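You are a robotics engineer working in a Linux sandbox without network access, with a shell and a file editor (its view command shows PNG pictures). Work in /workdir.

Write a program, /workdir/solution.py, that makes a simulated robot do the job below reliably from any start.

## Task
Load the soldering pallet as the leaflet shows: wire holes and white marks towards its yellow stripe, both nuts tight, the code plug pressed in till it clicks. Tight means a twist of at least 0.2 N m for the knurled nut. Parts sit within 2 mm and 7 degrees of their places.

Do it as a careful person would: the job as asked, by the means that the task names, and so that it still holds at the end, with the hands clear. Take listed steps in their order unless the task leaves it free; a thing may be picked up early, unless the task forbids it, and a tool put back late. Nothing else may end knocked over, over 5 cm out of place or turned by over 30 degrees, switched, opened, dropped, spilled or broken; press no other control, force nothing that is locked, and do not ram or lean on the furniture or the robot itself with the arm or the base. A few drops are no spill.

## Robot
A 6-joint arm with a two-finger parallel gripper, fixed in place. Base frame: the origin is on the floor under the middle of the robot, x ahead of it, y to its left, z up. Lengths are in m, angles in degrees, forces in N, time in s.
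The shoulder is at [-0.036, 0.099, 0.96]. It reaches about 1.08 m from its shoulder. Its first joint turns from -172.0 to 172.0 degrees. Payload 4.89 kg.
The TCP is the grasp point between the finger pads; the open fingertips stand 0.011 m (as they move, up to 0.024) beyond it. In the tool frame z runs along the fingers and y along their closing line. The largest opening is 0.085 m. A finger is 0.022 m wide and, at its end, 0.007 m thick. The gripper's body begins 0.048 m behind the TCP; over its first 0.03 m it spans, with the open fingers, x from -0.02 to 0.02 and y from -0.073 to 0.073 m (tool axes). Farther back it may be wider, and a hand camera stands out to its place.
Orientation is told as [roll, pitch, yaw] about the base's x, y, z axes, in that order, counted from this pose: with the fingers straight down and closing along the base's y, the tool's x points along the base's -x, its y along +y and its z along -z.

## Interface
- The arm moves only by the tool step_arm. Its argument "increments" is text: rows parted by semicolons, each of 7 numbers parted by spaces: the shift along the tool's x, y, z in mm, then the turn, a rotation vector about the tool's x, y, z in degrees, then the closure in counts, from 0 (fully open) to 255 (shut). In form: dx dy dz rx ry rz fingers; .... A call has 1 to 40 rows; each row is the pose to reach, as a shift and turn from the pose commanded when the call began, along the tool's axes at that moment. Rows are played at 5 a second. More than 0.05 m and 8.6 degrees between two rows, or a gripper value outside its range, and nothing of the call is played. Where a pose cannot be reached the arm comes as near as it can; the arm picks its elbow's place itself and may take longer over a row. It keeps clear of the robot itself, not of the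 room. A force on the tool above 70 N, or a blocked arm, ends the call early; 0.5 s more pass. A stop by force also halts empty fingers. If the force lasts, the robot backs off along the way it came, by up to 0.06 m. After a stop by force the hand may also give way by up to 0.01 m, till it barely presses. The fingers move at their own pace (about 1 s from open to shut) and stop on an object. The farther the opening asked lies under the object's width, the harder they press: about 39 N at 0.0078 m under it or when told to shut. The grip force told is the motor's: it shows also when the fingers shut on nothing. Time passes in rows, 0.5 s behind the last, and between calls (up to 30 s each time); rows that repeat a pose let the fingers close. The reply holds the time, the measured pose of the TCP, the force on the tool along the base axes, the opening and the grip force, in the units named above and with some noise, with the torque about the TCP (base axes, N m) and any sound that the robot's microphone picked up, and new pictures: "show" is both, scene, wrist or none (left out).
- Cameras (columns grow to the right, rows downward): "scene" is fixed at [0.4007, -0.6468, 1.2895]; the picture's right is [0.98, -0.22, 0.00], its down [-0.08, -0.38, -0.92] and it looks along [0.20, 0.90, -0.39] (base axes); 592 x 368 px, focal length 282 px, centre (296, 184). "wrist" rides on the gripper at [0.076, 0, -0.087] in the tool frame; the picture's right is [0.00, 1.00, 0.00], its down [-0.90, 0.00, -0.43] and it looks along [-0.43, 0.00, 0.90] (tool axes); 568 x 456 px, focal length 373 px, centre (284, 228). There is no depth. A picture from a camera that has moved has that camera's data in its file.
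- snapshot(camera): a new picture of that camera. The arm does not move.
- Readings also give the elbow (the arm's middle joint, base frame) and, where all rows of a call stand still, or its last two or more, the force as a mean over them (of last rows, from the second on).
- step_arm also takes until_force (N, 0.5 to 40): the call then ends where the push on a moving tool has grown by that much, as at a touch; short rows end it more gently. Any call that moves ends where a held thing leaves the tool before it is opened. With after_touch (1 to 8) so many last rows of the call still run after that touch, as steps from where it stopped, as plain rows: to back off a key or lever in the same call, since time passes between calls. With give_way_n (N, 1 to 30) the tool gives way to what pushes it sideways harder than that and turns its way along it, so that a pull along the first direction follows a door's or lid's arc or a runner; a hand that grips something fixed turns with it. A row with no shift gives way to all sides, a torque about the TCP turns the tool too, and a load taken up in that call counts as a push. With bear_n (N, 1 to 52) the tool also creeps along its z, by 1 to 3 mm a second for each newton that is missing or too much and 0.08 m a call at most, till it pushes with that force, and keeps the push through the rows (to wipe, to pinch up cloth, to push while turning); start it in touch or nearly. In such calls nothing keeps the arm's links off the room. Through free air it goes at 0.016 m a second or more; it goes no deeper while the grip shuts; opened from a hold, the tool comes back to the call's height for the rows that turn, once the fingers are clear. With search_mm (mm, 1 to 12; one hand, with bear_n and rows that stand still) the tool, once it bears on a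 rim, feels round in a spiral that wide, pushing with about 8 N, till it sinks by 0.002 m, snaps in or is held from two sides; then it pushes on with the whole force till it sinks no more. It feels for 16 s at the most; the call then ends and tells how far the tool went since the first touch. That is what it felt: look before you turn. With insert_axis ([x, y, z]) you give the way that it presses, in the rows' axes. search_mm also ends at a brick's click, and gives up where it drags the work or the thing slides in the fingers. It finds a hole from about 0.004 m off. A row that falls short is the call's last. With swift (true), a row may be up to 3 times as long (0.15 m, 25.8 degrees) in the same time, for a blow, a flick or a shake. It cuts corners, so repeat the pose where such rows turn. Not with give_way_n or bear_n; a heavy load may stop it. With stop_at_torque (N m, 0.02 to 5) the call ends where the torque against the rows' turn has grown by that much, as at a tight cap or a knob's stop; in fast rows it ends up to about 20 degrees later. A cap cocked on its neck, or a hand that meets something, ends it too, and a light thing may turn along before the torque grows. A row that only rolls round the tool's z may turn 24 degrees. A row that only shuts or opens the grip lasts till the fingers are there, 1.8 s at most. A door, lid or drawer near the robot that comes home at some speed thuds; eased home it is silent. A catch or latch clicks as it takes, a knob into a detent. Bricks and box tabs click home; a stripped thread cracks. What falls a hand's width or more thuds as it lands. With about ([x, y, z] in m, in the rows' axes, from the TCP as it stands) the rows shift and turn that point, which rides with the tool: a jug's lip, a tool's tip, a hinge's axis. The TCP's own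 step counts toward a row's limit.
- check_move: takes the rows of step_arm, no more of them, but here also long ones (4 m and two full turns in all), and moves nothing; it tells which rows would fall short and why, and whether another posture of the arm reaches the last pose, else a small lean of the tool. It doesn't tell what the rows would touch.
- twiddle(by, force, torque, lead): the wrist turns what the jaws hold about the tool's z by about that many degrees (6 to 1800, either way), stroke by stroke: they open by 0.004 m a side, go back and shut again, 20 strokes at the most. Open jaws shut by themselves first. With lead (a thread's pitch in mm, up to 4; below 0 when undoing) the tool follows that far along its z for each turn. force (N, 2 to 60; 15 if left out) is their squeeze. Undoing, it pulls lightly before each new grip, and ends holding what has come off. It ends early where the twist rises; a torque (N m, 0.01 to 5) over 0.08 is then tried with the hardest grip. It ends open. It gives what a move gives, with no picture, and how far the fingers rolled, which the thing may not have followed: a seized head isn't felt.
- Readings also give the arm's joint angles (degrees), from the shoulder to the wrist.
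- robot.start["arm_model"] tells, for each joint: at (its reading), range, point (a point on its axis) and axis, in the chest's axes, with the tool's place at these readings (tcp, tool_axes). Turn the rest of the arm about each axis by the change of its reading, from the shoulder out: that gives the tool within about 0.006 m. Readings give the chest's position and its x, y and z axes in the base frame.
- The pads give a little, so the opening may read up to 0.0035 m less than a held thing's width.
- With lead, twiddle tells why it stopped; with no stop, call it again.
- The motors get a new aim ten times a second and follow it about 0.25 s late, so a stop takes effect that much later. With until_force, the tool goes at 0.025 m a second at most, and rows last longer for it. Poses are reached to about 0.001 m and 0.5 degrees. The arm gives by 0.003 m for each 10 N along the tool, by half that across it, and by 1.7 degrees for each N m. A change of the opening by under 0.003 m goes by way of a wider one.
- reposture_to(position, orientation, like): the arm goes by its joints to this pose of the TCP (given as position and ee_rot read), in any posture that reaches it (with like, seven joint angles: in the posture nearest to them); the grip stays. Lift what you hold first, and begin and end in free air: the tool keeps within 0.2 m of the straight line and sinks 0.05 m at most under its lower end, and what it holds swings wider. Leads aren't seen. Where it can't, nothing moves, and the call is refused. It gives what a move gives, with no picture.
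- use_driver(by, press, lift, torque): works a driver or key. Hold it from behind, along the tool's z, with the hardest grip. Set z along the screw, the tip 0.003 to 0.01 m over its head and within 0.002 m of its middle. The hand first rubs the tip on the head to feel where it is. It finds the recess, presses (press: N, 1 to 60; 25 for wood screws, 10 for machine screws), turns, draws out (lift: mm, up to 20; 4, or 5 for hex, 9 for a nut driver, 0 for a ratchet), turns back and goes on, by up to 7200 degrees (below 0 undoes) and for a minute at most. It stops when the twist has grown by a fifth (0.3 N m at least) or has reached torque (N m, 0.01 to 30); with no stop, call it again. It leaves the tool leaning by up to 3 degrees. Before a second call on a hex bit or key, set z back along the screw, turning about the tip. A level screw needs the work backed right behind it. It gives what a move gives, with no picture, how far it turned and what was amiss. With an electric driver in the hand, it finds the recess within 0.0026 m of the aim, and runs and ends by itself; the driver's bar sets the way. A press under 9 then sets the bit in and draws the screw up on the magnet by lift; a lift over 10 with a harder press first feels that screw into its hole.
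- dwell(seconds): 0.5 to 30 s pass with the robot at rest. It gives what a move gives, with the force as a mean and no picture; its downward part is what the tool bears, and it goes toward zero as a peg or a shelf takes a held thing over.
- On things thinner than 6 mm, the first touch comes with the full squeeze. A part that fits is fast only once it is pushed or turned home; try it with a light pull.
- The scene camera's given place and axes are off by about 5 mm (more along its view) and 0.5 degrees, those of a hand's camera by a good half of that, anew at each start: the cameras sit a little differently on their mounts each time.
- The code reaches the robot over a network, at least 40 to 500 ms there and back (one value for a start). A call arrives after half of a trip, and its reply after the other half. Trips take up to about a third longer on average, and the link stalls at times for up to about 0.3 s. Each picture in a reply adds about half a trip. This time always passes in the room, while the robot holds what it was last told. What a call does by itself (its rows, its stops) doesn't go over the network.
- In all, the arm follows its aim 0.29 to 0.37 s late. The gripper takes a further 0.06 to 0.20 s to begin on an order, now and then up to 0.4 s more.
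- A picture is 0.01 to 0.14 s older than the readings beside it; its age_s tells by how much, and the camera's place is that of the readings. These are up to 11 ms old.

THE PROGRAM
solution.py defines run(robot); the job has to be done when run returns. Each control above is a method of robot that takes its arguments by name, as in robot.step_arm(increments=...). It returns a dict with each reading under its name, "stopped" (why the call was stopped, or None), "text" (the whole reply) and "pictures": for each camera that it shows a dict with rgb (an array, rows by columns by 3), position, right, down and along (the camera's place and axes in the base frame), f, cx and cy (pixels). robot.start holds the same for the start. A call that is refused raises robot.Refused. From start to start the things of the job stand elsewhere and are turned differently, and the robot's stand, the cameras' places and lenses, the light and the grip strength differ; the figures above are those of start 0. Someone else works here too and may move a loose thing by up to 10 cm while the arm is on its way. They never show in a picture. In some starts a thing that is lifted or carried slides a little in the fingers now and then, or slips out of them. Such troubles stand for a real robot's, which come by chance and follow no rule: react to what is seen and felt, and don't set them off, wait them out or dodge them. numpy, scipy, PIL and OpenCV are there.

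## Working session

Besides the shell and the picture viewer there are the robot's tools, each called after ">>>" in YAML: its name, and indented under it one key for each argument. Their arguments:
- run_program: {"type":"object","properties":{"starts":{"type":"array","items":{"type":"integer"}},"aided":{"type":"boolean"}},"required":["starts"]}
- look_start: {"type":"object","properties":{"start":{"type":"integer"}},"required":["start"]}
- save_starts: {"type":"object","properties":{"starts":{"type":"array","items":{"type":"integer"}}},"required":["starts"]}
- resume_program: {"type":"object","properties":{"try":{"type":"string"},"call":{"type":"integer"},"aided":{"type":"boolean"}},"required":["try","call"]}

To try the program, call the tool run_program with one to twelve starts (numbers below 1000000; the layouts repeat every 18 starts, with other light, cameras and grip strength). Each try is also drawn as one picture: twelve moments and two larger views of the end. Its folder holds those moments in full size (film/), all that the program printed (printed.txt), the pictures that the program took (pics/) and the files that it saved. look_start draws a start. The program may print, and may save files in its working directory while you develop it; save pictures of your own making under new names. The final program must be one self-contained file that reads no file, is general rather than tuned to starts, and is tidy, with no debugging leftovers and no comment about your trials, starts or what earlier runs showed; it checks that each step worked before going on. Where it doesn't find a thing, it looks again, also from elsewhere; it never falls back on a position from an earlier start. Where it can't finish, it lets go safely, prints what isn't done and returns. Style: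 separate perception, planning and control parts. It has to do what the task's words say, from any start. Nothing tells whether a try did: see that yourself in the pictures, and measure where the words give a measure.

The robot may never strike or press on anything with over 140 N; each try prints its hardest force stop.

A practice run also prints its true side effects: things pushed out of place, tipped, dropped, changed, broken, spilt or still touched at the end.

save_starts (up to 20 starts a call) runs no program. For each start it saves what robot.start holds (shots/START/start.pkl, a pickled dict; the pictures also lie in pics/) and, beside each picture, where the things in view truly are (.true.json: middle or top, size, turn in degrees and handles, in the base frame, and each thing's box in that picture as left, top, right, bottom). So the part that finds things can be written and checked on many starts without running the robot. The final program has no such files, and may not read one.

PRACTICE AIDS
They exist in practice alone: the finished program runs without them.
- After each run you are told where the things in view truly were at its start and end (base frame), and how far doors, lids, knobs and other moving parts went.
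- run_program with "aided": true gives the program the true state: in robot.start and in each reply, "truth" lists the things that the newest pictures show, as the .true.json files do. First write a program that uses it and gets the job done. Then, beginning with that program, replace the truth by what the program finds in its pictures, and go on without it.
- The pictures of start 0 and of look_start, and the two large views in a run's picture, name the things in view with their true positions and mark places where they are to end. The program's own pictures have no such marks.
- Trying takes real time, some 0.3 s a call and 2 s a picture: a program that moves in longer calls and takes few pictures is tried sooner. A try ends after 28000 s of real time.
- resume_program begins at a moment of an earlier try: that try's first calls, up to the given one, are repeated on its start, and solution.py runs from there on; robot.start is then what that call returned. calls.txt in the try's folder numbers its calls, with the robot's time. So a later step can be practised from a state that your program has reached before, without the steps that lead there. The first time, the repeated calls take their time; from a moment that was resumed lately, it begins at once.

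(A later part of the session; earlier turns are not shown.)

```bash
cd /workdir; cat dev/src/40_kin.py dev/src/15_hand.py
```

```text
# ======================================================================================
# Planning
# ======================================================================================

class Kinematics:
    """Closed-form inverse kinematics of the arm, elbow up, from the robot's own arm model."""

    def __init__(self, start):
        model = start["arm_model"]
        joints = [0, 1, 3, 4, 5, 6]
        points = np.array(model["point"])[joints] + start["chest position"]
        side = unit(model["axis"][1])
        self.limits = np.array(model["range"], float)[joints]
        self.shoulder = points[0]
        self.upper, self.fore = (np.linalg.norm(np.cross(points[i + 1] - points[i], side))
                                 for i in (1, 2))
        self.elbow_offset = (points[2] - points[0]) @ side
        self.wrist_offset = (points[4] - points[0]) @ side
        self.wrist_link = abs((points[5] - points[4]) @ unit(model["axis"][5]))
        tcp = np.array(model["tcp"]) + start["chest position"]
        self.tool_length = (tcp - points[4]) @ unit(model["axis"][6])

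    def _wrist(self, position, forward):
        centre = position - self.tool_length * forward - self.shoulder
        radius = np.maximum(np.hypot(centre[..., 0], centre[..., 1]), self.wrist_offset)
        swing = np.arctan2(centre[..., 1], centre[..., 0]) - np.arcsin(self.wrist_offset / radius)
        out = np.stack([np.cos(swing), np.sin(swing), 0 * swing], axis=-1)
        side = np.cross(Z, out)
        return centre, swing, out, side, unit(np.cross(forward, side))

    def solve(self, tools):
        """Joint angles, whether they can be taken, and spheres along the links."""
        forward = tools[..., :3, 2]
        centre, swing, out, side, link = self._wrist(tools[..., :3, 3], forward)
        knuckle = centre - self.wrist_link * link
        along, up = np.sum(knuckle * out, axis=-1), knuckle[..., 2]
        bend = np.arccos(np.clip((along ** 2 + up ** 2 - self.upper ** 2 - self.fore ** 2)
                                 / (2 * self.upper * self.fore), -1, 1))
        lift = np.arctan2(along, up) - np.arctan2(self.fore * np.sin(bend),
                                                  self.upper + self.fore * np.cos(bend))
        pitch = lift + bend + np.arctan2(link[..., 2], np.sum(link * out, axis=-1))
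        yaw = np.arccos(np.clip(np.sum(forward * side, axis=-1), -1, 1))
        roll = np.arctan2(np.sum(tools[..., :3, 0] * np.cross(link, forward), axis=-1),
                          -np.sum(tools[..., :3, 0] * link, axis=-1))
        joints = np.degrees(np.stack([swing, lift, bend, pitch, yaw, roll], axis=-1))
        low = np.maximum(self.limits[:, 0] + 2, [-180, -180, 16, -180, 22, -180])
        high = np.minimum(self.limits[:, 1] - 2, [180, 180, 180, 270, 158, 180])
        usable = np.all((joints > low) & (joints < high), axis=-1)

        elbow = self.upper * (np.sin(lift)[..., None] * out + np.cos(lift)[..., None] * Z)
        elbow = elbow + self.elbow_offset * side
        forearm_end = knuckle - (self.wrist_offset - self.elbow_offset) * side
        links = [centre + 0.015 * link, centre - 0.05 * link, knuckle - 0.015 * link,
                 knuckle - 0.06 * side, forearm_end - 0.015 * side]
        links += [forearm_end + share * (elbow - forearm_end) for share in (0.2, 0.4, 0.7, 1.0)]
        return joints, usable, np.stack(links, axis=-2) + self.shoulder

    def sweep(self, A, B, steps):
        """Poses from A to B in a straight line, with the last joint inside its range."""
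        share = np.arange(1, steps + 1) / steps
        position = A[:3, 3] + share[:, None] * (B[:3, 3] - A[:3, 3])
        forward = blend(pose(), pose(turn_onto(A[:3, 2], B[:3, 2])), share)[:, :3, :3] @ A[:3, 2]
        first, last = np.radians(self.solve(np.array([A, B]))[0][:, 5])
        roll = (first + share * (last - first))[:, None]
        link = self._wrist(position, forward)[4]
        across = np.sin(roll) * np.cross(link, forward) - np.cos(roll) * link
        return pose(np.stack([across, np.cross(forward, across), forward], axis=-1), position)


@dataclass
class Obstacle:
    """A box, or the upright cylinder inside it."""
    pose: np.ndarray
    half: np.ndarray
    round: bool = False

    @classmethod
    def between(cls, frame, low, high, round_=False):
        low, high = np.asarray(low, float), np.asarray(high, float)
        return cls(frame @ pose(position=(low + high) / 2), (high - low) / 2, round_)

    def gaps(self, points):
        """Signed distance of points to the obstacle."""
        local = (points - self.pose[:3, 3]) @ self.pose[:3, :3]
        a, b, c = (np.abs(local[..., i]) - self.half[i] for i in range(3))
        if self.round:
            a, b = np.hypot(local[..., 0], local[..., 1]) - self.half[0], -1.0
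        outside = np.sqrt(sum(np.maximum(over, 0) ** 2 for over in (a, b, c)))
        return outside + np.minimum(np.maximum(np.maximum(a, b), c), 0)


def obstacles_of(things):
    return [Obstacle.between(thing.pose @ solid.frame, [*solid.outline.min(axis=0), solid.low],
                             [*solid.outline.max(axis=0), solid.high], len(solid.outline) > 4)
            for thing in things for solid in thing.shape.solids]


def floor_at(height):
    """Everything under that height, in front of the robot."""
    return Obstacle.between(pose(), [0.1, -1.5, 0], [2, 1.5, height])


def clearance(centres, radii, obstacles, far):
    """The least gap between each set of spheres (n, m, 3) and the obstacles, up to `far`."""
    least = np.full(len(centres), far)
    if not len(centres):
        return least
    middle = centres.mean(axis=1)
    spread = (np.linalg.norm(centres - middle[:, None], axis=-1) + radii).max(axis=1)
    for obstacle in obstacles:
        near = obstacle.gaps(middle) - spread < least
        if near.any():
            least[near] = np.minimum(least[near], (obstacle.gaps(centres[near]) - radii).min(axis=1))
    return least


LINK_RADIUS = 0.056


class Mover:
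    """Finds tool poses and ways that the arm can take without touching anything."""

    def __init__(self, kinematics):
        self.kinematics = kinematics

    def room(self, tools, gap, obstacles, load=None, far=0.03):
        """The gap that arm, hand and load keep to the obstacles; -1 where the arm can't go."""
        tools = np.asarray(tools).reshape(-1, 4, 4)
        _, usable, links = self.kinematics.solve(tools)
        room = np.where(usable, clearance(links, LINK_RADIUS, obstacles, far), -1.0)
        spheres = hand_spheres(round(gap, 4))
        groups = [spheres[spheres[:, 2] < -0.03], spheres[spheres[:, 2] >= -0.03]]
        if load is not None:
            groups.append(np.c_[load, np.zeros(len(load))])
        for group in groups:
            open_ = room > -0.004
            room[open_] = np.minimum(room[open_], clearance(apply(tools[open_], group[:, :3]),
                                                            group[:, 3], obstacles, far))
        return room

    def effort(self, start, tools):
        """How far the joints have to turn, in degrees, the last one counting half."""
        change = self.kinematics.solve(tools)[0] - self.kinematics.solve(start)[0]
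        return np.abs(change * [1, 1, 1, 1, 1, 0.5]).max(axis=-1)

    def _leg(self, A, B):
        steps = max(1, int(np.ceil(distance(A, B) / 0.04)))
        while True:
            rows = self.kinematics.sweep(A, B, steps)
            if turn_between(np.concatenate([A[None], rows[:-1]]), rows).max() < 8.2:
                return rows
            steps += 1 + steps // 8

    def route(self, start, goal, gap, obstacles, load=None, margin=0.012):
        """Rows from start to goal: straight if that is free, else over raised corners."""
        end_room = self.room([start, goal], gap, obstacles, load)
        if end_room[1] < -0.5:
            return None
        inward = [unit((self.kinematics.shoulder - T[:3, 3]) * [1, 1, 0]) for T in (start, goal)]
        base = max(start[2, 3], goal[2, 3])
        ways = [[]]
        for rise, pull, upright in product((0.0, 0.03, 0.07, 0.13, 0.2), (0.0, 0.05, 0.14), (0, 1)):
            corners = [shifted(T, (base + rise - T[2, 3]) * Z + pull * way)
                       for T, way in zip((start, goal), inward)]
            if upright:
                corners[1:1] = [pose(turn_onto(T[:3, 2], -Z) @ T[:3, :3], T[:3, 3])
                                for T in corners]
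            ways.append(corners)
        for corners in ways:
            stops = [start]
            for stop in corners + [goal]:
                if distance(stops[-1], stop) > 1e-4 or turn_between(stops[-1], stop) > 0.1:
                    stops.append(stop)
            if len(stops) == 1:
                return goal[None]
            rows = np.concatenate([self._leg(A, B) for A, B in zip(stops, stops[1:])])
            if not self.kinematics.solve(rows)[1].all():
                continue
            before = np.concatenate([start[None], rows[:-1]])
            samples = np.concatenate([blend(A, B, [0.35, 0.7, 1]) for A, B in zip(before, rows)])
            needed = np.minimum.reduce([np.full(len(samples), margin)] + [
                room - 0.001 + 0.15 * distance(samples, T) for room, T in zip(end_room, (start, goal))])
            if np.all(self.room(samples, gap, obstacles, load) >= needed):
                return rows
        return None

    def viewpoints(self, target, direction, reach, above=8.0):
        """Tool poses from which the camera sees the target, looking along the direction.

        The target appears `above` degrees over the picture's centre, clear of the fingers."""
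        aimed = turn_onto(Z, direction) @ turn(Z, np.arange(0, 360, 15.0)) @ turn(X, -above)
        return pose(aimed, target - reach * unit(direction)) @ inverse(CAMERA_MOUNT)


# ---- The hand ------------------------------------------------------------------------

FULL_GAP = 0.0851
CAMERA_MOUNT = pose(turn(Y, -25.5) @ turn(Z, 90.0), [0.076, 0, -0.087])


def fingertip(gap):
    """How far the fingertips stand beyond the TCP; they swing back as they open."""
    link = 0.057
    return 0.0243 - 0.94 * (link - np.sqrt(link ** 2 - max(gap / 2 - 0.0046, 0) ** 2))


def finger_boxes(gap):
    """Pad, back and knuckle of both fingers, as (low, high) corners in the tool frame."""
    tip, boxes = fingertip(gap), []
    for half_width, inner, outer, near, far in ((11, 0, 7.3, 0, 38), (8, 7, 13, 5, 40),
                                                (19.5, 0, 24, 38, 62)):
        for side in (-1, 1):
            ys = sorted(side * (gap / 2 + y * MM) for y in (inner, outer))
            boxes.append((np.array([-half_width * MM, ys[0], tip - far * MM]),
                          np.array([half_width * MM, ys[1], tip - near * MM])))
    return boxes


def box_spheres(low, high, spacing):
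    """A box as spheres (x, y, z, radius): large ones that fill it, and points on its edges."""
    def grid(a, b):
        return np.array(list(product(*[np.linspace(p, q, int(np.ceil((q - p) / spacing - 1e-6)) + 1)
                                       for p, q in zip(a, b)])))
    low, high = np.asarray(low), np.asarray(high)
    radius = (high - low).min() / 2
    inner, outer = grid(low + radius, high - radius), grid(low, high)
    outer = outer[np.sum(np.isclose(outer, low) | np.isclose(outer, high), axis=1) >= 2]
    return np.vstack([np.c_[inner, np.full(len(inner), radius)], np.c_[outer, np.zeros(len(outer))]])


@lru_cache(maxsize=200)
def hand_spheres(gap):
    """The hand as spheres in the tool frame, finest at the fingertips."""
    boxes = finger_boxes(gap) + [([-0.02, -0.037, -0.078], [0.02, 0.037, -0.048])]
    spheres = [box_spheres(low, high, spacing) for (low, high), spacing in
               zip(boxes, (0.0055, 0.0055, 0.009, 0.009, 0.02, 0.02, 0.025))]
    shut = 1 - gap / FULL_GAP
    link = np.linspace([gap / 2 + 0.0257, fingertip(gap) - 0.0574],
                       [0.062 - 0.0065 * shut ** 2, -0.094 + 0.024 * shut], 5)
    spheres += [[x, side * y, z, 0.007] for (y, z), x, side in product(link, (-0.008, 0.008), (-1, 1))]
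    spheres += [[0, 0, z, 0.046] for z in np.arange(-0.105, -0.25, -0.027)]
    spheres += [[0.081, 0, -0.097, 0.024], [0.055, 0, -0.11, 0.016], [-0.04, 0, -0.105, 0.028]]
    return np.vstack(spheres)
```

```bash
cd /workdir; cat dev/src/50_grip.py
```

```text
# ---- Grips ---------------------------------------------------------------------------

# For each part: the axes that the fingers may close along, and how far the tool may lean
# while the part goes into the pallet.
HANDLING = {TERMINAL: ((1, 0), 25), RELAY: ((1, 0), 25), BOARD: ((0, 1), 25),
            BAR: ((1, 2), 25), NUT: ((1,), 1), PLUG: ((1,), 55)}
STEEPEST = 73.0             # the farthest that the tool is ever tilted
PLAYS = (7 * MM, 4 * MM, 2.5 * MM)      # how far each open finger may stand off from a part
RISES = np.array([0, 3, 7, 12, 19, 28, 42, 60]) * MM
WOUND_BACK = -150.0         # the last joint's angle before a nut's first turn


@dataclass
class Grips:
    """Tool poses in a part's frame, the width that each closes on, and how poorly it holds."""
    tools: np.ndarray
    widths: np.ndarray
    costs: np.ndarray
    skims: np.ndarray       # whether the fingertips first feel for the surface under the part


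def pinches(shape, index, rotation):
    """Yields the ways to pinch a part across one of its axes, with the tool turned so.

    Each is the fingertips' place, the share of the part's side that they hold, and a cost."""
    size = np.ptp(shape.bulk.corners, axis=0)
    face, margin = np.minimum(size, 0.07), 2 * MM if shape is BOARD else 1.5 * MM
    face[[0, index] if shape.round else index] = 0
    counts = np.clip(np.ceil(face / (0.4 * MM)), 1, 30)
    contacts = np.stack(np.meshgrid(*[(np.arange(n) - (n - 1) / 2) * side / n
                                      for side, n in zip(face, counts)]), axis=-1).reshape(-1, 3)
    across, _, along = (contacts @ rotation).T
    tips = np.r_[np.arange(along.max(), along.min() + margin, -max(MM, np.ptp(along) / 16)),
                 along.max() + np.array([0.4, 1, 2, 3, 4.5]) * MM]
    for tip, aside in product(tips, np.array([0, -4, 4, -8, 8]) * MM * max(1, face.max() / 0.05)):
        held = (np.abs(across - aside) < 0.011 - margin) & (np.abs(tip - along - 0.019) < 0.019 - margin)
        if held.sum() > 2 and tip - along.min() < (0.2 if shape is BAR else 0.05):
            off_centre = np.linalg.norm(contacts[held, :2].mean(axis=0)) / (0.012 + 0.1 * face.max())
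            place = shape.bulk.sphere[0] + rotation @ [aside, 0, tip]
            place[index] = shape.middle[index]
            yield place, held.mean(), (off_centre ** 2 + 12 * abs(aside)
                                       + 0.3 * ramp(tip - along.min(), 0.008, 0.0))


def skim(rotation):
    """Like a pinch, for a board that lies flat: the fingertips' lowest corner is at its face."""
    down = np.sign(rotation[2, 2]) * Z
    slope = round(rotation[:, 0] @ down, 3)
    place = BOARD.middle - 0.8 * MM * down - 0.011 * np.sign(slope) * rotation[:, 0]
    return place, 0.1, 1.8 + 6 * abs(slope)


@lru_cache
def grips_of(shape):
    found, indices = [], HANDLING[shape][0]
    for index, side, tilt in product(indices, (1,) if shape.round else (1, -1), np.arange(0, 360, 7.5)):
        closing, width = side * np.eye(3)[index], (shape.high - shape.low)[index]
        forward = turn(closing, tilt) @ (-Y if index == 2 else -Z)
        rotation = np.column_stack([np.cross(closing, forward), closing, forward])
        ways = [(*way, False) for way in pinches(shape, index, rotation)]
        if shape is BOARD and abs(forward[2]) > 0.9:
            ways.append((*skim(rotation), True))
        found += [(pose(rotation, tip - fingertip(width) * forward), width, share,
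                   cost + 0.4 * (index != indices[0]), skims) for tip, share, cost, skims in ways]
    tools, widths, shares, costs, skims = map(np.array, zip(*found))
    return Grips(tools, widths, costs - 0.8 * np.log(shares / shares.max()), skims)


def fitting_costs(shape):
    """How poorly each grip suits putting the part into its place. A nut is held on its axis."""
    tools = grips_of(shape).tools
    lean = angle(tools[:, :3, 2], -Z)
    centred = (np.linalg.norm(tools[:, :2, 3], axis=1) < 0.5 * MM) | (shape is not NUT)
    return np.where(centred & (lean < HANDLING[shape][1]), lean / 25, np.inf)


def way_out(tools):
    """The direction nearest to straight up in which open fingers slide off a part."""
    closing = tools[..., :3, 1]
    return unit(Z - closing[..., 2:] * closing)


def drag_out(tools):
    """The level move that draws a finger out from under a part that has been let go."""
    closing = tools[..., :3, 1]
    return -0.035 * unit(closing * [1, 1, 0]) * np.sign(closing[..., 2:]) * (np.abs(closing[..., 2:]) > 0.25)


def lowest_of_hand(tools, gap, ups=Z):
    """The height of the hand's lowest point at each tool pose, along `ups`."""
    spheres = hand_spheres(round(gap, 4))
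    local = np.sum(tools[:, :3, :3] * ups[..., None], axis=1)
    lowest = [(some @ spheres[:, :3].T - spheres[:, 3]).min(axis=1)
              for some in np.array_split(local, 1 + len(local) // 500)]
    return np.concatenate(lowest) + np.sum(tools[:, :3, 3] * ups, axis=1)


def tilt_cost(tilt):
    return np.where(tilt < STEEPEST, 0.5 * (tilt / 45) ** 2 + ramp(tilt, 55, STEEPEST), np.inf)


def tightness(room, wanted=3 * MM):
    return np.where(room > 0.15 * MM, 1.5 * ramp(room, wanted, 0) ** 2, np.inf)


@lru_cache
def lay_downs(shape):
    """For each way to lie and each grip: the cost of setting the part down so, and its rotation.

    The part may lean when it is let go, as long as it then falls the right way. It may lean
    farther where the upper finger can pull it over."""
    grips, options = grips_of(shape), []
    weighed = shape.corners - shape.bulk.sphere[0]
    for up in shape.rests:
        back = -grips.tools[:, :3, 2]
        sides = np.array([side for side in BOX_RESTS if abs(side @ up) < 0.5])
        towards = sides[np.argmax(back @ sides.T, axis=1)]

        def leaning(lean):
            ups = np.cos(np.radians(lean)) * up + np.sin(np.radians(lean)) * towards
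            return ups, -(ups @ weighed.T).min(axis=1)

        costs, best = np.full(len(back), np.inf), np.zeros((len(back), 3))
        heights = np.array([leaning(lean)[1] for lean in range(91)])
        tipping = np.cumprod(heights > np.maximum.accumulate(heights) - 0.03 * MM, axis=0).sum(axis=0) - 5
        tipping += 15 * (shape is BAR) * (np.abs(grips.tools[:, :3, 1] @ up) > 0.9)
        for lean in range(0, 75, 5):
            ups = leaning(lean)[0]
            tilt, lift = angle(back, ups), np.zeros(len(back))
            fall = heights[lean] - heights[0]
            stable = (lean < tipping - 6) & (tilt < STEEPEST) & (fall < (0.03 if shape is BOARD else 0.008))
            for width in np.unique(grips.widths[stable]):
                mine = stable & (grips.widths == width)
                lift[mine] = lowest_of_hand(grips.tools[mine], width + 2 * PLAYS[-1], ups[mine])
            room = lift - (ups @ shape.corners.T).min(axis=1)
            cost = np.where(stable, tilt_cost(tilt) + tightness(room)
                            + 0.3 * (lean > 0) + 4 * (lean / np.maximum(tipping, 1)) ** 2, np.inf)
            best[cost < costs], costs = ups[cost < costs], np.minimum(cost, costs)
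        options.append((up, costs, best))
    return options


def ranked(costs, surcharge, batch=60):
    """Yields (total, index) from the least total up; surcharges are worked out only as needed."""
    order, waiting = np.argsort(costs), []
    order = order[np.isfinite(costs[order])]
    for first in range(0, len(order), batch):
        some = order[first:first + batch]
        waiting = sorted(waiting + [entry for entry in zip(costs[some] + surcharge(some), some)
                                    if np.isfinite(entry[0])])
        while waiting and waiting[0][0] <= costs[some[-1]]:
            yield waiting.pop(0)
    yield from waiting


def spots_for(shape, up, surfaces):
    """The poses with that direction up that are free on the surfaces, and the room to spare."""
    turns = pose(turn(Z, np.arange(0.0, 360, 15)) @ turn_onto(up, Z)) @ pose(position=-shape.middle)
    turns[:, 2, 3] -= apply(turns[0], shape.corners)[:, 2].min()
    along = np.linspace(-1, 1, 21) * shape.high[0] if shape is BAR else np.zeros(1)
    needed = (shape.high[1] if shape is BAR else shape.radius) + 0.006 + 0.012 * (np.abs(along) < 0.02)
    ends, spare = [], []
    for surface, T in product(surfaces, turns):
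        poses = shifted(T, surface.spots)
        room = (surface.space(apply(poses, shape.middle + np.outer(along, X))) - needed).min(axis=1)
        ends.append(poses[room > 0])
        spare.append(room[room > 0])
    return np.concatenate(ends), np.concatenate(spare)


def slots_for(up, things):
    """The poses of a level board on free rails of the board rest, and the room to spare."""
    turns = pose(turn(Z, np.array([0.0, 180.0])) @ turn_onto(up, Z), BOARD.middle)
    ends = np.reshape([thing.pose @ shifted(turns, [x * MM, 0, BOARD_REST.high[2]])
                       for thing, x in product(things, REST_SLOTS) if thing.shape is BOARD_REST],
                      (-1, 4, 4)) @ pose(position=-BOARD.middle)
    others = obstacles_of([thing for thing in things if thing.shape is not BOARD_REST])
    spare = clearance(apply(ends, BOARD.spots.points), 0.0, others, 0.03) - 4 * MM
    return ends[spare > 0], spare[spare > 0]


@dataclass
class Plan:
    """How a part is picked up, and where it is let go."""
    cost: float
    start: np.ndarray           # the part's pose now
    grip: np.ndarray            # the tool's pose in the part's frame
    width: float
    skims: bool
    play: float                 # how far the fingers stand off before they close
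    end: np.ndarray = None      # the part's pose when it is let go
    end_play: float = PLAYS[0]
    pallet: np.ndarray = None   # the pallet's pose, if the part is let go in its place


class Planner:
    """Chooses grips, and places to set parts down, among the things on the table."""

    def __init__(self, mover, fixed):
        self.mover, self.fixed = mover, fixed
        self.failures = []      # tool poses at which picking up went wrong

    def access(self, tools, widths, things, part=None, plays=PLAYS):
        """The cost of getting the fingers in and out at these poses, and the play to do it with."""
        costs, chosen = np.full(len(tools), np.inf), np.zeros(len(tools))
        around, own = obstacles_of(things) + self.fixed, obstacles_of([part] if part else [])
        for width in np.unique(widths):
            floor = lowest_of_hand(tools, width)
            mine = np.flatnonzero((widths == width) & (floor > TABLE))
            shut = self.mover.room(tools[mine], width, around + [floor_at(TABLE - 0.005)], far=0.006)
            mine, shut = mine[shut > 0], shut[shut > 0]
            paths = shifted(tools[mine, None], RISES[:, None] * way_out(tools[mine])[:, None])
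            for play in plays if len(mine) else ():
                room = self.mover.room(paths, width + 2 * play, around + own, far=0.006)
                room = room.reshape(len(mine), -1).min(axis=1)
                lowest = np.minimum(floor[mine], lowest_of_hand(tools[mine], width + 2 * play))
                cost = (tightness(lowest - TABLE) + tightness(np.minimum(room, shut))
                        + 0.3 * ramp(room, 0.006, 0.003) + 10 * (plays[0] - play))
                better = cost < costs[mine]
                costs[mine[better]], chosen[mine[better]] = cost[better], play
        return costs, chosen

    def failures_at(self, part):
        return sum(np.linalg.norm(T[:3, 3] - part.centre) < 0.035 for T in self.failures)

    def _bad_memories(self, tools):
        """For each tool pose, how often picking up went wrong at much the same pose."""
        return sum((distance(tools, T) < 8 * MM) & (angle(tools[:, :3, 2], T[:3, 2]) < 12)
                   & (np.abs(tools[:, :3, 1] @ T[:3, 1]) > 0.93) for T in self.failures)

    def _pickups(self, part, things, grip_costs, grip_surcharge=np.zeros_like):
        """Yields the grip's index and the plan of each way to pick a part up, the best first."""
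        grips, T = grips_of(part.shape), part.pose
        if part.shape.round:
            T = T @ pose(turn(Z, np.degrees(np.arctan2(T[2, 1], T[2, 0]))))
        starts, usable = T @ part.shape.twins, np.flatnonzero(np.isfinite(grip_costs))
        tools = (starts[:, None] @ grips.tools[usable]).reshape(-1, 4, 4)
        index, plays = np.tile(usable, len(starts)), np.zeros(len(tools))
        joints, reachable, _ = self.mover.kinematics.solve(tools)
        costs = (grips.costs[index] + grip_costs[index] + tilt_cost(angle(tools[:, :3, 2], -Z))
                 + 0.1 * (joints[:, 5] / 180) ** 2 + 1.5 * self._bad_memories(tools)
                 + np.where(reachable, 0, np.inf))

        def surcharge(some):
            cost = grip_surcharge(index[some]).astype(float)
            open_ = some[np.isfinite(cost)]
            extra, plays[open_] = self.access(tools[open_], grips.widths[index[open_]], things, part)
            cost[np.isfinite(cost)] += extra
            return cost

        for cost, n in ranked(costs, surcharge):
            i = index[n]
            yield i, Plan(cost, starts[n // len(usable)], grips.tools[i], grips.widths[i],
                          grips.skims[i], plays[n])

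    def direct(self, part, place, pallet, things):
        """A plan that takes the part straight to its place, or None."""
        grips, goal = grips_of(part.shape), place.on(pallet)
        ends = goal @ part.shape.twins[::2 if part.shape.round else 1]
        around, arrivals = near(things, goal[:3, 3], 0.25), {}
        best_roll, weight = (WOUND_BACK, 3.0) if part.shape is NUT else (0.0, 0.2)

        def arrival(indices):
            new = np.setdiff1d(indices, list(arrivals)).astype(int)
            tools = (ends[:, None] @ grips.tools[new]).reshape(-1, 4, 4)
            costs, plays = self.access(tools, np.tile(grips.widths[new], len(ends)), around,
                                       plays=PLAYS[1:])
            costs += weight * ((self.mover.kinematics.solve(tools)[0][:, 5] - best_roll) / 180) ** 2
            for column, i in enumerate(new):
                row = costs[column::len(new)].argmin()
                arrivals[i] = costs[column::len(new)][row], ends[row], plays[column::len(new)][row]
            return np.array([arrivals[i][0] for i in indices])

        for i, plan in self._pickups(part, things, fitting_costs(part.shape), arrival):
            return replace(plan, end=arrivals[i][1], end_play=arrivals[i][2], pallet=pallet.pose)
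        return None

    def around_nut(self, nut, things):
        """A plan that grips a nut where it is, so as to turn it; or None."""
        return next((plan for _, plan in self._pickups(nut, things, fitting_costs(NUT))), None)

    def aside(self, part, things, surfaces):
        """A plan that sets the part down on a free surface, as upright as it can; or None."""
        options = lay_downs(part.shape)
        costs = np.array([cost + angle(up, Z) / 12 for up, cost, _ in options])
        tried = []
        for i, plan in self._pickups(part, things, costs.min(axis=0)):
            if any(turn_between(plan.grip, other) < 1 for other in tried):
                continue
            tried.append(plan.grip)
            up = options[costs[:, i].argmin()][2][i]
            berth = self.berth(Thing(part.shape, plan.start), plan.grip, plan.width, up, things, surfaces)
            if berth:
                return replace(plan, end=berth[0], end_play=berth[1])
            if len(tried) > 12:
                break
        return None

    def berth(self, part, grip, width, up, things, surfaces):
        """A free place for a part that is let go with that direction up: its pose and the play.

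        A board that is about level goes on the board rest if it can, where it is easy to grip."""
        choose = partial(self._best_berth, part, grip, width, things)
        level = part.shape is BOARD and abs(up[2]) > 0.9
        on_rest = choose(*slots_for(np.sign(up[2]) * Z, things)) if level else None
        return on_rest or choose(*spots_for(part.shape, up, surfaces))

    def _best_berth(self, part, grip, width, things, ends, spare):
        if not len(ends):
            return None
        tools = ends @ grip
        joints, reachable, _ = self.mover.kinematics.solve(tools)
        far = np.linalg.norm((ends[:, :3, 3] - self.mover.kinematics.shoulder)[:, :2], axis=1)
        costs = (2 * ramp(spare, 0.025, 0) ** 2 + 2 * distance(ends, part.pose)
                 + 2 * ramp(far, 0.8, 0.95) + 0.5 * ramp(np.abs(joints[:, 4] - 90), 40, 70)
                 + self.mover.effort(part.pose @ grip, tools) / 300 + np.where(reachable, 0, np.inf))
        costs[np.argsort(costs)[1500:]] = np.inf
        plays, drags = np.zeros(len(ends)), drag_out(tools)
        room = lowest_of_hand(tools[:1], width)[0] - apply(ends[0], part.shape.corners)[:, 2].min()
        least = min(tightness(room), 1.5)

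        def surcharge(some):
            access = partial(self.access, widths=np.full(len(some), width), things=things,
                             plays=PLAYS[-1:] if drags.any() else PLAYS)
            cost, plays[some] = access(tools[some])
            for share in (0.5, 1.0) if drags.any() else ():
                cost = np.maximum(cost, access(shifted(tools[some], share * drags[some]))[0])
            return cost - least

        return next(((ends[i], plays[i]) for _, i in ranked(costs, surcharge)), None)
```

```bash
cd /workdir; cat dev/debug.py dev/exp1.py dev/ids.py dev/build.sh dev/sub.py dev/runs.py
```

```text
# ---- dev only: logging
import pickle as _pk, time as _time, traceback as _tb, resource as _rs, sys as _sys
_LOG={'views':[],'calls':[]}; _CAP=[2700]; _F=[None]; _PROOF=[True]
_TN={'clamp bar':'clamp bar','board':'relay board','knurled nut':'knurled nut','screw terminal':'screw terminal','relay':'cube relay','code plug':'code plug','pallet':'soldering pallet'}
_J=[None]; _print=print
def _say(*a): _print('%6.0f'%_J[0].worker.arm.reply['clock'],*a,flush=True,file=_F[0])
def print(*a): _say('!!',*a); _print('%.0f'%_J[0].worker.arm.reply['clock'],*[str(x)[:150] for x in a])
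def _mm(v): return '(%s)'%' '.join('%.1f'%(x*1000) for x in v)
def _rv(T): return '[%s]'%' '.join('%.1f'%x for x in Rotation.from_matrix(T[:3,:3]).as_rotvec(degrees=True))
def _truth(shape,T):
    ts=[t for t in (_J[0].worker.arm.reply.get('truth') or []) if t['name']==_TN.get(shape.name)]
    if not ts: return ''
    c=apply(T,shape.middle); t=min(ts,key=lambda t:np.linalg.norm(c-t['centre']))
    return ' true:%s tilt %s/%.0f yaw %s/%.1f'%(_mm(c-t['centre']),t.get('tilt'),angle(T[:3,2],Z),t.get('yaw'),np.degrees(np.arctan2(T[1,0],T[0,0])))
def _wrap(owner,name,after=None,before=None):
    f=getattr(owner,name) if not isinstance(owner,dict) else owner[name]
    def g(*a,**k):
        if before: before(*a,**k)
        r=f(*a,**k)
        if after: after(r,*a,**k)
        return r
    if isinstance(owner,dict): owner[name]=g
    else: setattr(owner,name,g)
def _view(r,w):
    p=dict(w.arm.reply['pictures']['wrist']); p.pop('rgb'); r.n=len(_LOG['views'])
    _LOG['views'].append(_pk.dumps(dict(pic=p,call=len(_LOG['calls']),tool=r.tool,gap=r.gap,mount=w.camera.mount.copy(),gains=w.camera.gains,light=w.camera.table_light,truth=w.arm.reply.get('truth'),held=w.held and (w.held.shape.name,w.held.pose.copy()),things=[(t.shape.name,t.pose.copy()) for t in w.scene.things],clock=w.arm.reply['clock'])))
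_wrap(Worker,'view',_view)
G=globals()
def _setup(robot): pass
_wrap(G,'identify',lambda r,t,v,s:_say('identify',t.shape.name,'v%s'%[x.n for x in v],'lead %.2f'%r[1],*(('e%.2f a%.2f'%(r[0].edges,r[0].area),'at',_mm(apply(r[0].pose,t.shape.middle)-_J[0].scene.pallet.pose[:3,3]),'tilt %.0f'%angle(r[0].pose[:3,2],Z),_truth(t.shape,r[0].pose)) if r[0] else ('NONE',_truth(t.shape,t.pose)))))
_wrap(G,'find_in_hand',lambda r,h,v:_say(' in hand v%d e%.2f a%.2f moved'%(v.n,r.edges,r.area),_mm(apply(r.pose,h.shape.middle)-h.centre),_rv(r.pose@inverse(h.pose)),'gap %.1f'%(v.gap*1000),_truth(h.shape,v.tool@r.pose)))
def _plan(w,part,p):
    _say(' pick','D' if p.pallet is not None else 'A%.0f'%angle(p.end[:3,2],Z),'SKIM'*bool(p.skims),'c%.1f w%.0f tip%s tilt %.0f>%.0f play %.0f/%.0f'%(p.cost,p.width*1000,_mm(apply(p.grip,fingertip(p.width)*Z)),angle((p.start@p.grip)[:3,2],-Z),angle((p.end@p.grip)[:3,2],-Z),p.play*1000,p.end_play*1000))
_wrap(Worker,'pick_up',lambda r,w,part,p:_say(' lifted gap %.1f grip %.0f'%(w.arm.gap*1000,w.arm.reply['grip_force'])),_plan)
_SEAT=[None]
_wrap(Worker,'bring_to',lambda r,w,p:_SEAT.__setitem__(0,r))
def _state(w):
    s=''
    if w.held and _SEAT[0] is not None:
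        D=inverse(_J[0].scene.pallet.pose)[:3,:3]; T=w.arm.pose@w.held.pose; s='off%s %s'%(_mm(D@(T-_SEAT[0])[:3,3]),_rv(pose(D)@T@inverse(_SEAT[0])@pose(D.T)))
    return s+' F%s gap %.1f'%(np.round(w.arm.reply['wrist_force'],1).tolist(),w.arm.gap*1000)
def _extra(t): return ' | '.join(l for l in t.split('\n') if l and not any(l.startswith(k) for k in ('clock','position','ee_rot','wrist_','finger_gap','grip_force','joint ang','elbow','chest','mean force','truth','joints allow','stopped')))[:200]
_wrap(Worker,'bring_to',lambda r,w,p:_say(' over',_state(w)))
_wrap(Arm,'feel',lambda r,a,*x,**k:r and _say('  touch',_sys._getframe(2).f_code.co_name,_state(_J[0].worker),'short %.1f'%(distance(a.pose,x[0])*1000),'' if 'changed by as much' in str(a.reply['stopped']) else a.reply['stopped']))
_wrap(Arm,'bear',lambda r,a,*x,**k:_say('  bear',x,_state(_J[0].worker),str(a.reply['stopped'])[:14],_extra(a.reply['text'])))
_wrap(Arm,'weigh',lambda r,a:_say('  weigh %.1f roll %.0f'%(r,a.roll),_state(_J[0].worker)))
_wrap(Arm,'ease_off',lambda r,a:_say('  eased',_state(_J[0].worker)))
def _nuts(w):
    if 'truth' not in w.arm.robot.start: return
    keep=w.arm.reply; w.view(); ts=w.arm.reply.get('truth') or []; w.arm.reply=keep
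    _say('   truth',[(t['name'][-3:],round(t['centre'][1],3),t['foot_top_z'][0],t['yaw'],t['tilt']) for t in ts if t['name'] in('knurled nut','clamp bar') and t['centre'][2]>.772])
_wrap(Arm,'twiddle',lambda r,a,*x,**k:(_say('  twiddle %.0f'%k['by'],'z %.1f roll %.0f'%((a.pose[2,3]-TABLE)*1000,a.roll),_state(_J[0].worker),str(a.reply['stopped'])[:50],_extra(a.reply['text'])),_nuts(_J[0].worker)))
_wrap(Worker,'start_nut',lambda r,w,p,s:(_say('  started',r),_nuts(w)),lambda w,p,s:_nuts(w))
_wrap(Worker,'press_home',lambda r,w,p,s:_say('  press home',r))
_wrap(Worker,'let_go',lambda r,w,p:_SEAT.__setitem__(0,None),lambda w,p:_say(' let go',_state(w)))
_wrap(Worker,'pick_up',None,lambda w,*a:_SEAT.__setitem__(0,None))
_call0=Arm._call
class _Cap(BaseException): pass
def _call1(self,control,**k):
    if self.reply['clock']>_CAP[0]: raise _Cap()
    aim=self.aim.copy(); _call0(self,control,**k); r=self.reply
    _LOG['calls'].append(_pk.dumps(dict(control=control,args=k,aim=aim,pose=self.pose,reply={a:b for a,b in r.items() if a not in('pictures','truth')})))
    for key in r:
        if key not in _KEYS and r[key] is not None and not key.startswith('stopped in row'): _say('  KEY',key,r[key])
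    if r['stopped'] and not any(w in r['stopped'] for w in ('changed by as much','it sank and bears','torque asked for')): _say('  STOP',r['stopped'],np.round(r['wrist_force'],1).tolist())
_KEYS=['stopped','text','clock','position','ee_rot','wrist_force','wrist_torque','finger_gap','grip_force','joint angles','elbow','chest position','chest axes','pictures','truth','mean force','fingers rolled','strokes',"joints allow a turn about the tool's z of",'the tool went since the first touch']
Arm._call=_call1
_mp=Scene.move_pallet
def _mp1(s,T):
    d=inverse(s.pallet.pose)@T
    if distance(d,pose())>.0003 or turn_between(d,pose())>.12: _say('  pallet moved',_mm(d[:3,3]),_rv(d))
    _mp(s,T)
Scene.move_pallet=_mp1
_wrap(Scene,'take_stock',lambda r,s,v,**k:_say('stock v%d-%d'%(v[0].n,v[-1].n),' '.join('%s:%.2f'%(t.shape.name.split()[-1],t.merit) for t in s.loose if t.shape in SIGNS),'missing',[sh.name for sh in SIGNS if s.missing(sh)]+[sh.name for sh in FURNISHINGS if not s.parts(sh)]))
_wrap(G,'still_there',lambda r,t,v,s,*x:(not r or len(v)==1 and _LAST[0].score<1.1) and _say('  still there' if r else '  GONE',t.shape.name,[x.n for x in v],'e%.2f a%.2f view %.2f'%(_LAST[0].edges,_LAST[0].area,_LAST[0].in_view),_mm(apply(_LAST[0].pose,t.shape.middle)-t.centre),_truth(t.shape,t.pose)))
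_ref=refine
def refine(shape,T,views,*a,**k):
    f=_ref(shape,T,views,*a,**k); _LAST[0]=f
    if _sys._getframe(1).f_code.co_name=='follow_pallet' and f.edges<.6: _say('  pallet e%.2f'%f.edges,[v.n for v in views])
    return f
_LAST=[None]
def _sip(r,place,pal,views,scr):
    f=r or _LAST[0]; T=place.on(pal)
    _say(' in place' if r else ' NOT in place',place.shape.name,'v%s'%[v.n for v in views],'e%.2f a%.2f w%.2f'%(f.edges,f.area,f.in_view),_mm((inverse(T)@f.pose)[:3,3]),_rv(inverse(T)@f.pose),_truth(place.shape,T))
_wrap(G,'seen_in_place',_sip)
def _proof(j):
    w=j.worker; a=w.arm
    for place in NUT_PLACES:
        if place not in j.scene.loaded: continue
        w.reach_nut(j.scene.loaded[place]); _nuts(w); a.set_opening(0); T=a.pose.copy(); t0=a.reply['wrist_torque'][2]
        a.play(a.aim@pose(turn(Z,np.arange(1,31)*.5)),stop_at_torque=.22)
        _say('   proof turned %.1f torque %.2f>%.2f grip %.0f'%(turn_between(T,a.pose),t0,a.reply['wrist_torque'][2],a.reply['grip_force']),a.reply['stopped'])
        a.set_opening(.04); _nuts(w); w.rise()
def run(robot):
    t0=_time.process_time(); _F[0]=open('log.txt','w'); j=Job(robot); _J[0]=j; _setup(robot)
    try:
        j.run()
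        if _PROOF[0]: _proof(j)
    except _Cap: print('CAP')
    except Exception: _say(_tb.format_exc()); _print(_tb.format_exc()[-600:])
    finally:
        _pk.dump({k:[_pk.loads(x) for x in v] for k,v in _LOG.items()},open('views.pkl','wb')); print('cpu %.0f s, %d views, %d MB'%(_time.process_time()-t0,len(_LOG['views']),_rs.getrusage(0).ru_maxrss//1024)); _F[0].close()
# ---- dev only: sub-jobs
_T,_R,_B,_N=TERMINAL_PLACES,RELAY_PLACES,BOARD_PLACES,NUT_PLACES; _A=(BAR_PLACE,); _P=(PLUG_PLACE,)
_SUB={4:(_B,_A,_N,_P),11:(_B,_A,_N,_P),5:(_T[:1],_B,_A,_N,_P),9:(_B,_A,_N,_P),15:(_B,_A,_N,_P),0:(_B,_A,_N,_P),
      14:(_P,_T+_R,_B),17:(_P,_R,_A,_N),7:(_P,_T[:2],_A,_N),1:(_P,_T[:1],_A,_N),3:(_P,_T[:1]+_R[:1],_A,_N),2:(_P,_R[:1],_B,_A,_N)}
_V={}
def _setup(robot):
    k=_IDS[tuple(robot.start['position'])]; _V['k']=k; G['STAGES']=_SUB[k]; _CAP[0]=950
    _V['force']={4:15,11:35,5:25,9:25,15:35,0:15}.get(k,25); print('start',k,_V)
_np0=Job.next_part
def _np1(self,place):
    p=_np0(self,place); parts=self.scene.parts(place.shape)
    if self.scene.lying_on(Thing(place.shape,place.on(self.scene.pallet))): return p
    return max(parts,key=lambda q:round(angle(q.pose[:3,2],Z)/15)+5*len(self.scene.lying_on(q))+q.merit*.1)
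Job.next_part=_np1
def _nuts(w):
    w.view(); ts=w.arm.reply.get('truth') or []
    _say('   truth',[(t['name'][-3:],round(t['centre'][1],3),t['foot_top_z'][0],t['yaw'],t['tilt']) for t in ts if t['name'] in('knurled nut','clamp bar') and t['centre'][2]>.775])
def _start_nut(self,place,seat):
    self.touch_down(seat)
    if _V['k']!=0:
        self.arm.bear(8,search_mm=3); self.arm.ease_off()
    self.check_grip(); _nuts(self)
    for by in ((360,360,360) if _V['k'] in (4,11,7) else (1080,)):
        self.arm.twiddle(by=by,force=_V['force'],lead=1.0); _nuts(self)
        if self.arm.reply['stopped']: break
    return True
Worker.start_nut=_start_nut
def _tighten(self,nut):
    self.reach_nut(nut); rolled=0.; a=self.arm
    for _ in range(5):
        a.twiddle(by=1800,force=_V['force'],torque=0.3,lead=1.0); rolled+=a.reply['fingers rolled']; stop=a.reply['stopped']; _nuts(self)
        if stop: break
    if 'torque asked' in str(stop):
        a.set_opening(.018); T=a.pose.copy(); t0=a.reply['wrist_torque'][2]
        a.play(a.aim@pose(turn(Z,np.arange(1,21)*.6)),stop_at_torque=.25)
        _say('   proof turned %.1f torque %.2f>%.2f grip %.0f'%(turn_between(T,a.pose),t0,a.reply['wrist_torque'][2],a.reply['grip_force']),a.reply['stopped'])
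        a.set_opening(.04); _nuts(self)
    self.rise()
    if 'torque asked' not in str(stop): raise Setback('not tight')
    return rolled
Worker.tighten=_tighten
def _press(self,place,seat):
    a=self.arm; self.touch_down(seat)
    if _V['k']%2: a.set_opening(0); _say('  shut grip',a.reply['grip_force'],_state(self))
    a.bear(8,search_mm=3)
    for f in (14,20,28,36,46):
        if 'click' in a.reply['text']: break
        a.bear(f)
    a.ease_off(); _say('  eased',_state(self))
    a.slide(shifted(a.aim,1.5*MM*Z)); _say('  pulled',_state(self)); a.slide(shifted(a.aim,-1.5*MM*Z)); self.check_hold()
    return True
Worker.press_in=_press
_IDS={(0.3314, 0.4515, 1.0182): 0, (0.4369, -0.1301, 1.0717): 1, (0.5498, 0.1078, 1.0222): 2, (0.4244, 0.2038, 1.0023): 3, (0.1991, 0.4607, 1.0425): 4, (0.4921, -0.0618, 1.002): 5, (0.0685, 0.541, 0.9918): 6, (0.3696, 0.2686, 1.0206): 7, (0.1317, 0.6201, 0.9846): 8, (0.5679, -0.0066, 1.0649): 9, (0.3704, 0.2779, 1.0362): 10, (0.3237, 0.5142, 0.9852): 11, (0.5409, 0.1473, 1.0138): 12, (0.5692, 0.2691, 1.0446): 13, (0.2089, 0.5774, 1.0841): 14, (0.5059, 0.1212, 1.0721): 15, (0.5918, -0.1042, 0.9816): 16, (0.5498, 0.1079, 0.9991): 17, (0.4582, 0.2106, 1.0108): 18, (0.4531, 0.2822, 1.0631): 19}
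#!/bin/bash
cd /workdir; cat dev/src/*.py "$@" > solution.py; python3 -c "import ast;ast.parse(open('solution.py').read())"
def sub(f,a,b):
    f='/workdir/dev/src/'+f if '/' not in f else f
    s=open(f).read(); assert s.count(a)==1,(f,a,s.count(a)); open(f,'w').write(s.replace(a,b))
from lib import *
import pickle,os
SH={s.name:s for s in (PALLET,TERMINAL,RELAY,BOARD,BAR,NUT,PLUG,LEAFLET,*FURNISHINGS)}
TN={'clamp bar':'clamp bar','board':'relay board','knurled nut':'knurled nut','screw terminal':'screw terminal','relay':'cube relay','code plug':'code plug','pallet':'soldering pallet'}
def rundir(r): return sorted(glob.glob('/workdir/runs/*_start%s'%r))[-1] if str(r).isdigit() else '/workdir/runs/'+r
def load(r):
    d=rundir(r); V=pickle.load(open(d+'/views.pkl','rb'))
    if isinstance(V,dict): 
        fs=sorted(glob.glob(d+'/pics/*_wrist.png'),key=lambda f:int(os.path.basename(f).split('_')[0]))[1:]
        for v,f in zip(V['views'],fs): v['file']=f
        return V['views']
    return V
def calls(r): return pickle.load(open(rundir(r)+'/views.pkl','rb'))['calls']
def mkview(v,cam=None):
    p=dict(v['pic'])
    p['rgb']=cv2.imdecode(p['rgb'],1) if 'rgb' in p else cv2.imread(v['file'])[...,::-1]
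    w=View(p,v['tool'],v['gap'],cam or Camera(v['mount'].copy(),v['gains'],v['light'])); return w
def things(v): return [Thing(SH[n],T.copy()) for n,T in v['things']]
def truth(v,shape,c):
    ts=[t for t in (v['truth'] or []) if t['name']==TN[shape.name]]
    return min(ts,key=lambda t:np.linalg.norm(c-t['centre'])) if ts else None
def mm(v): return '(%s)'%' '.join('%5.1f'%(x*1000) for x in v)
def rv(T): return '[%s]'%' '.join('%5.1f'%x for x in Rotation.from_matrix(T[:3,:3]).as_rotvec(degrees=True))
def tile(ims,n,path):
    h=max(i.shape[0] for i in ims); w=max(i.shape[1] for i in ims)
    ims=[cv2.copyMakeBorder(i,0,h-i.shape[0],0,w-i.shape[1],0) for i in ims]; ims+=[ims[0]*0]*(-len(ims)%n)
    cv2.imwrite(path,np.vstack([np.hstack(ims[i:i+n]) for i in range(0,len(ims),n)]))
```

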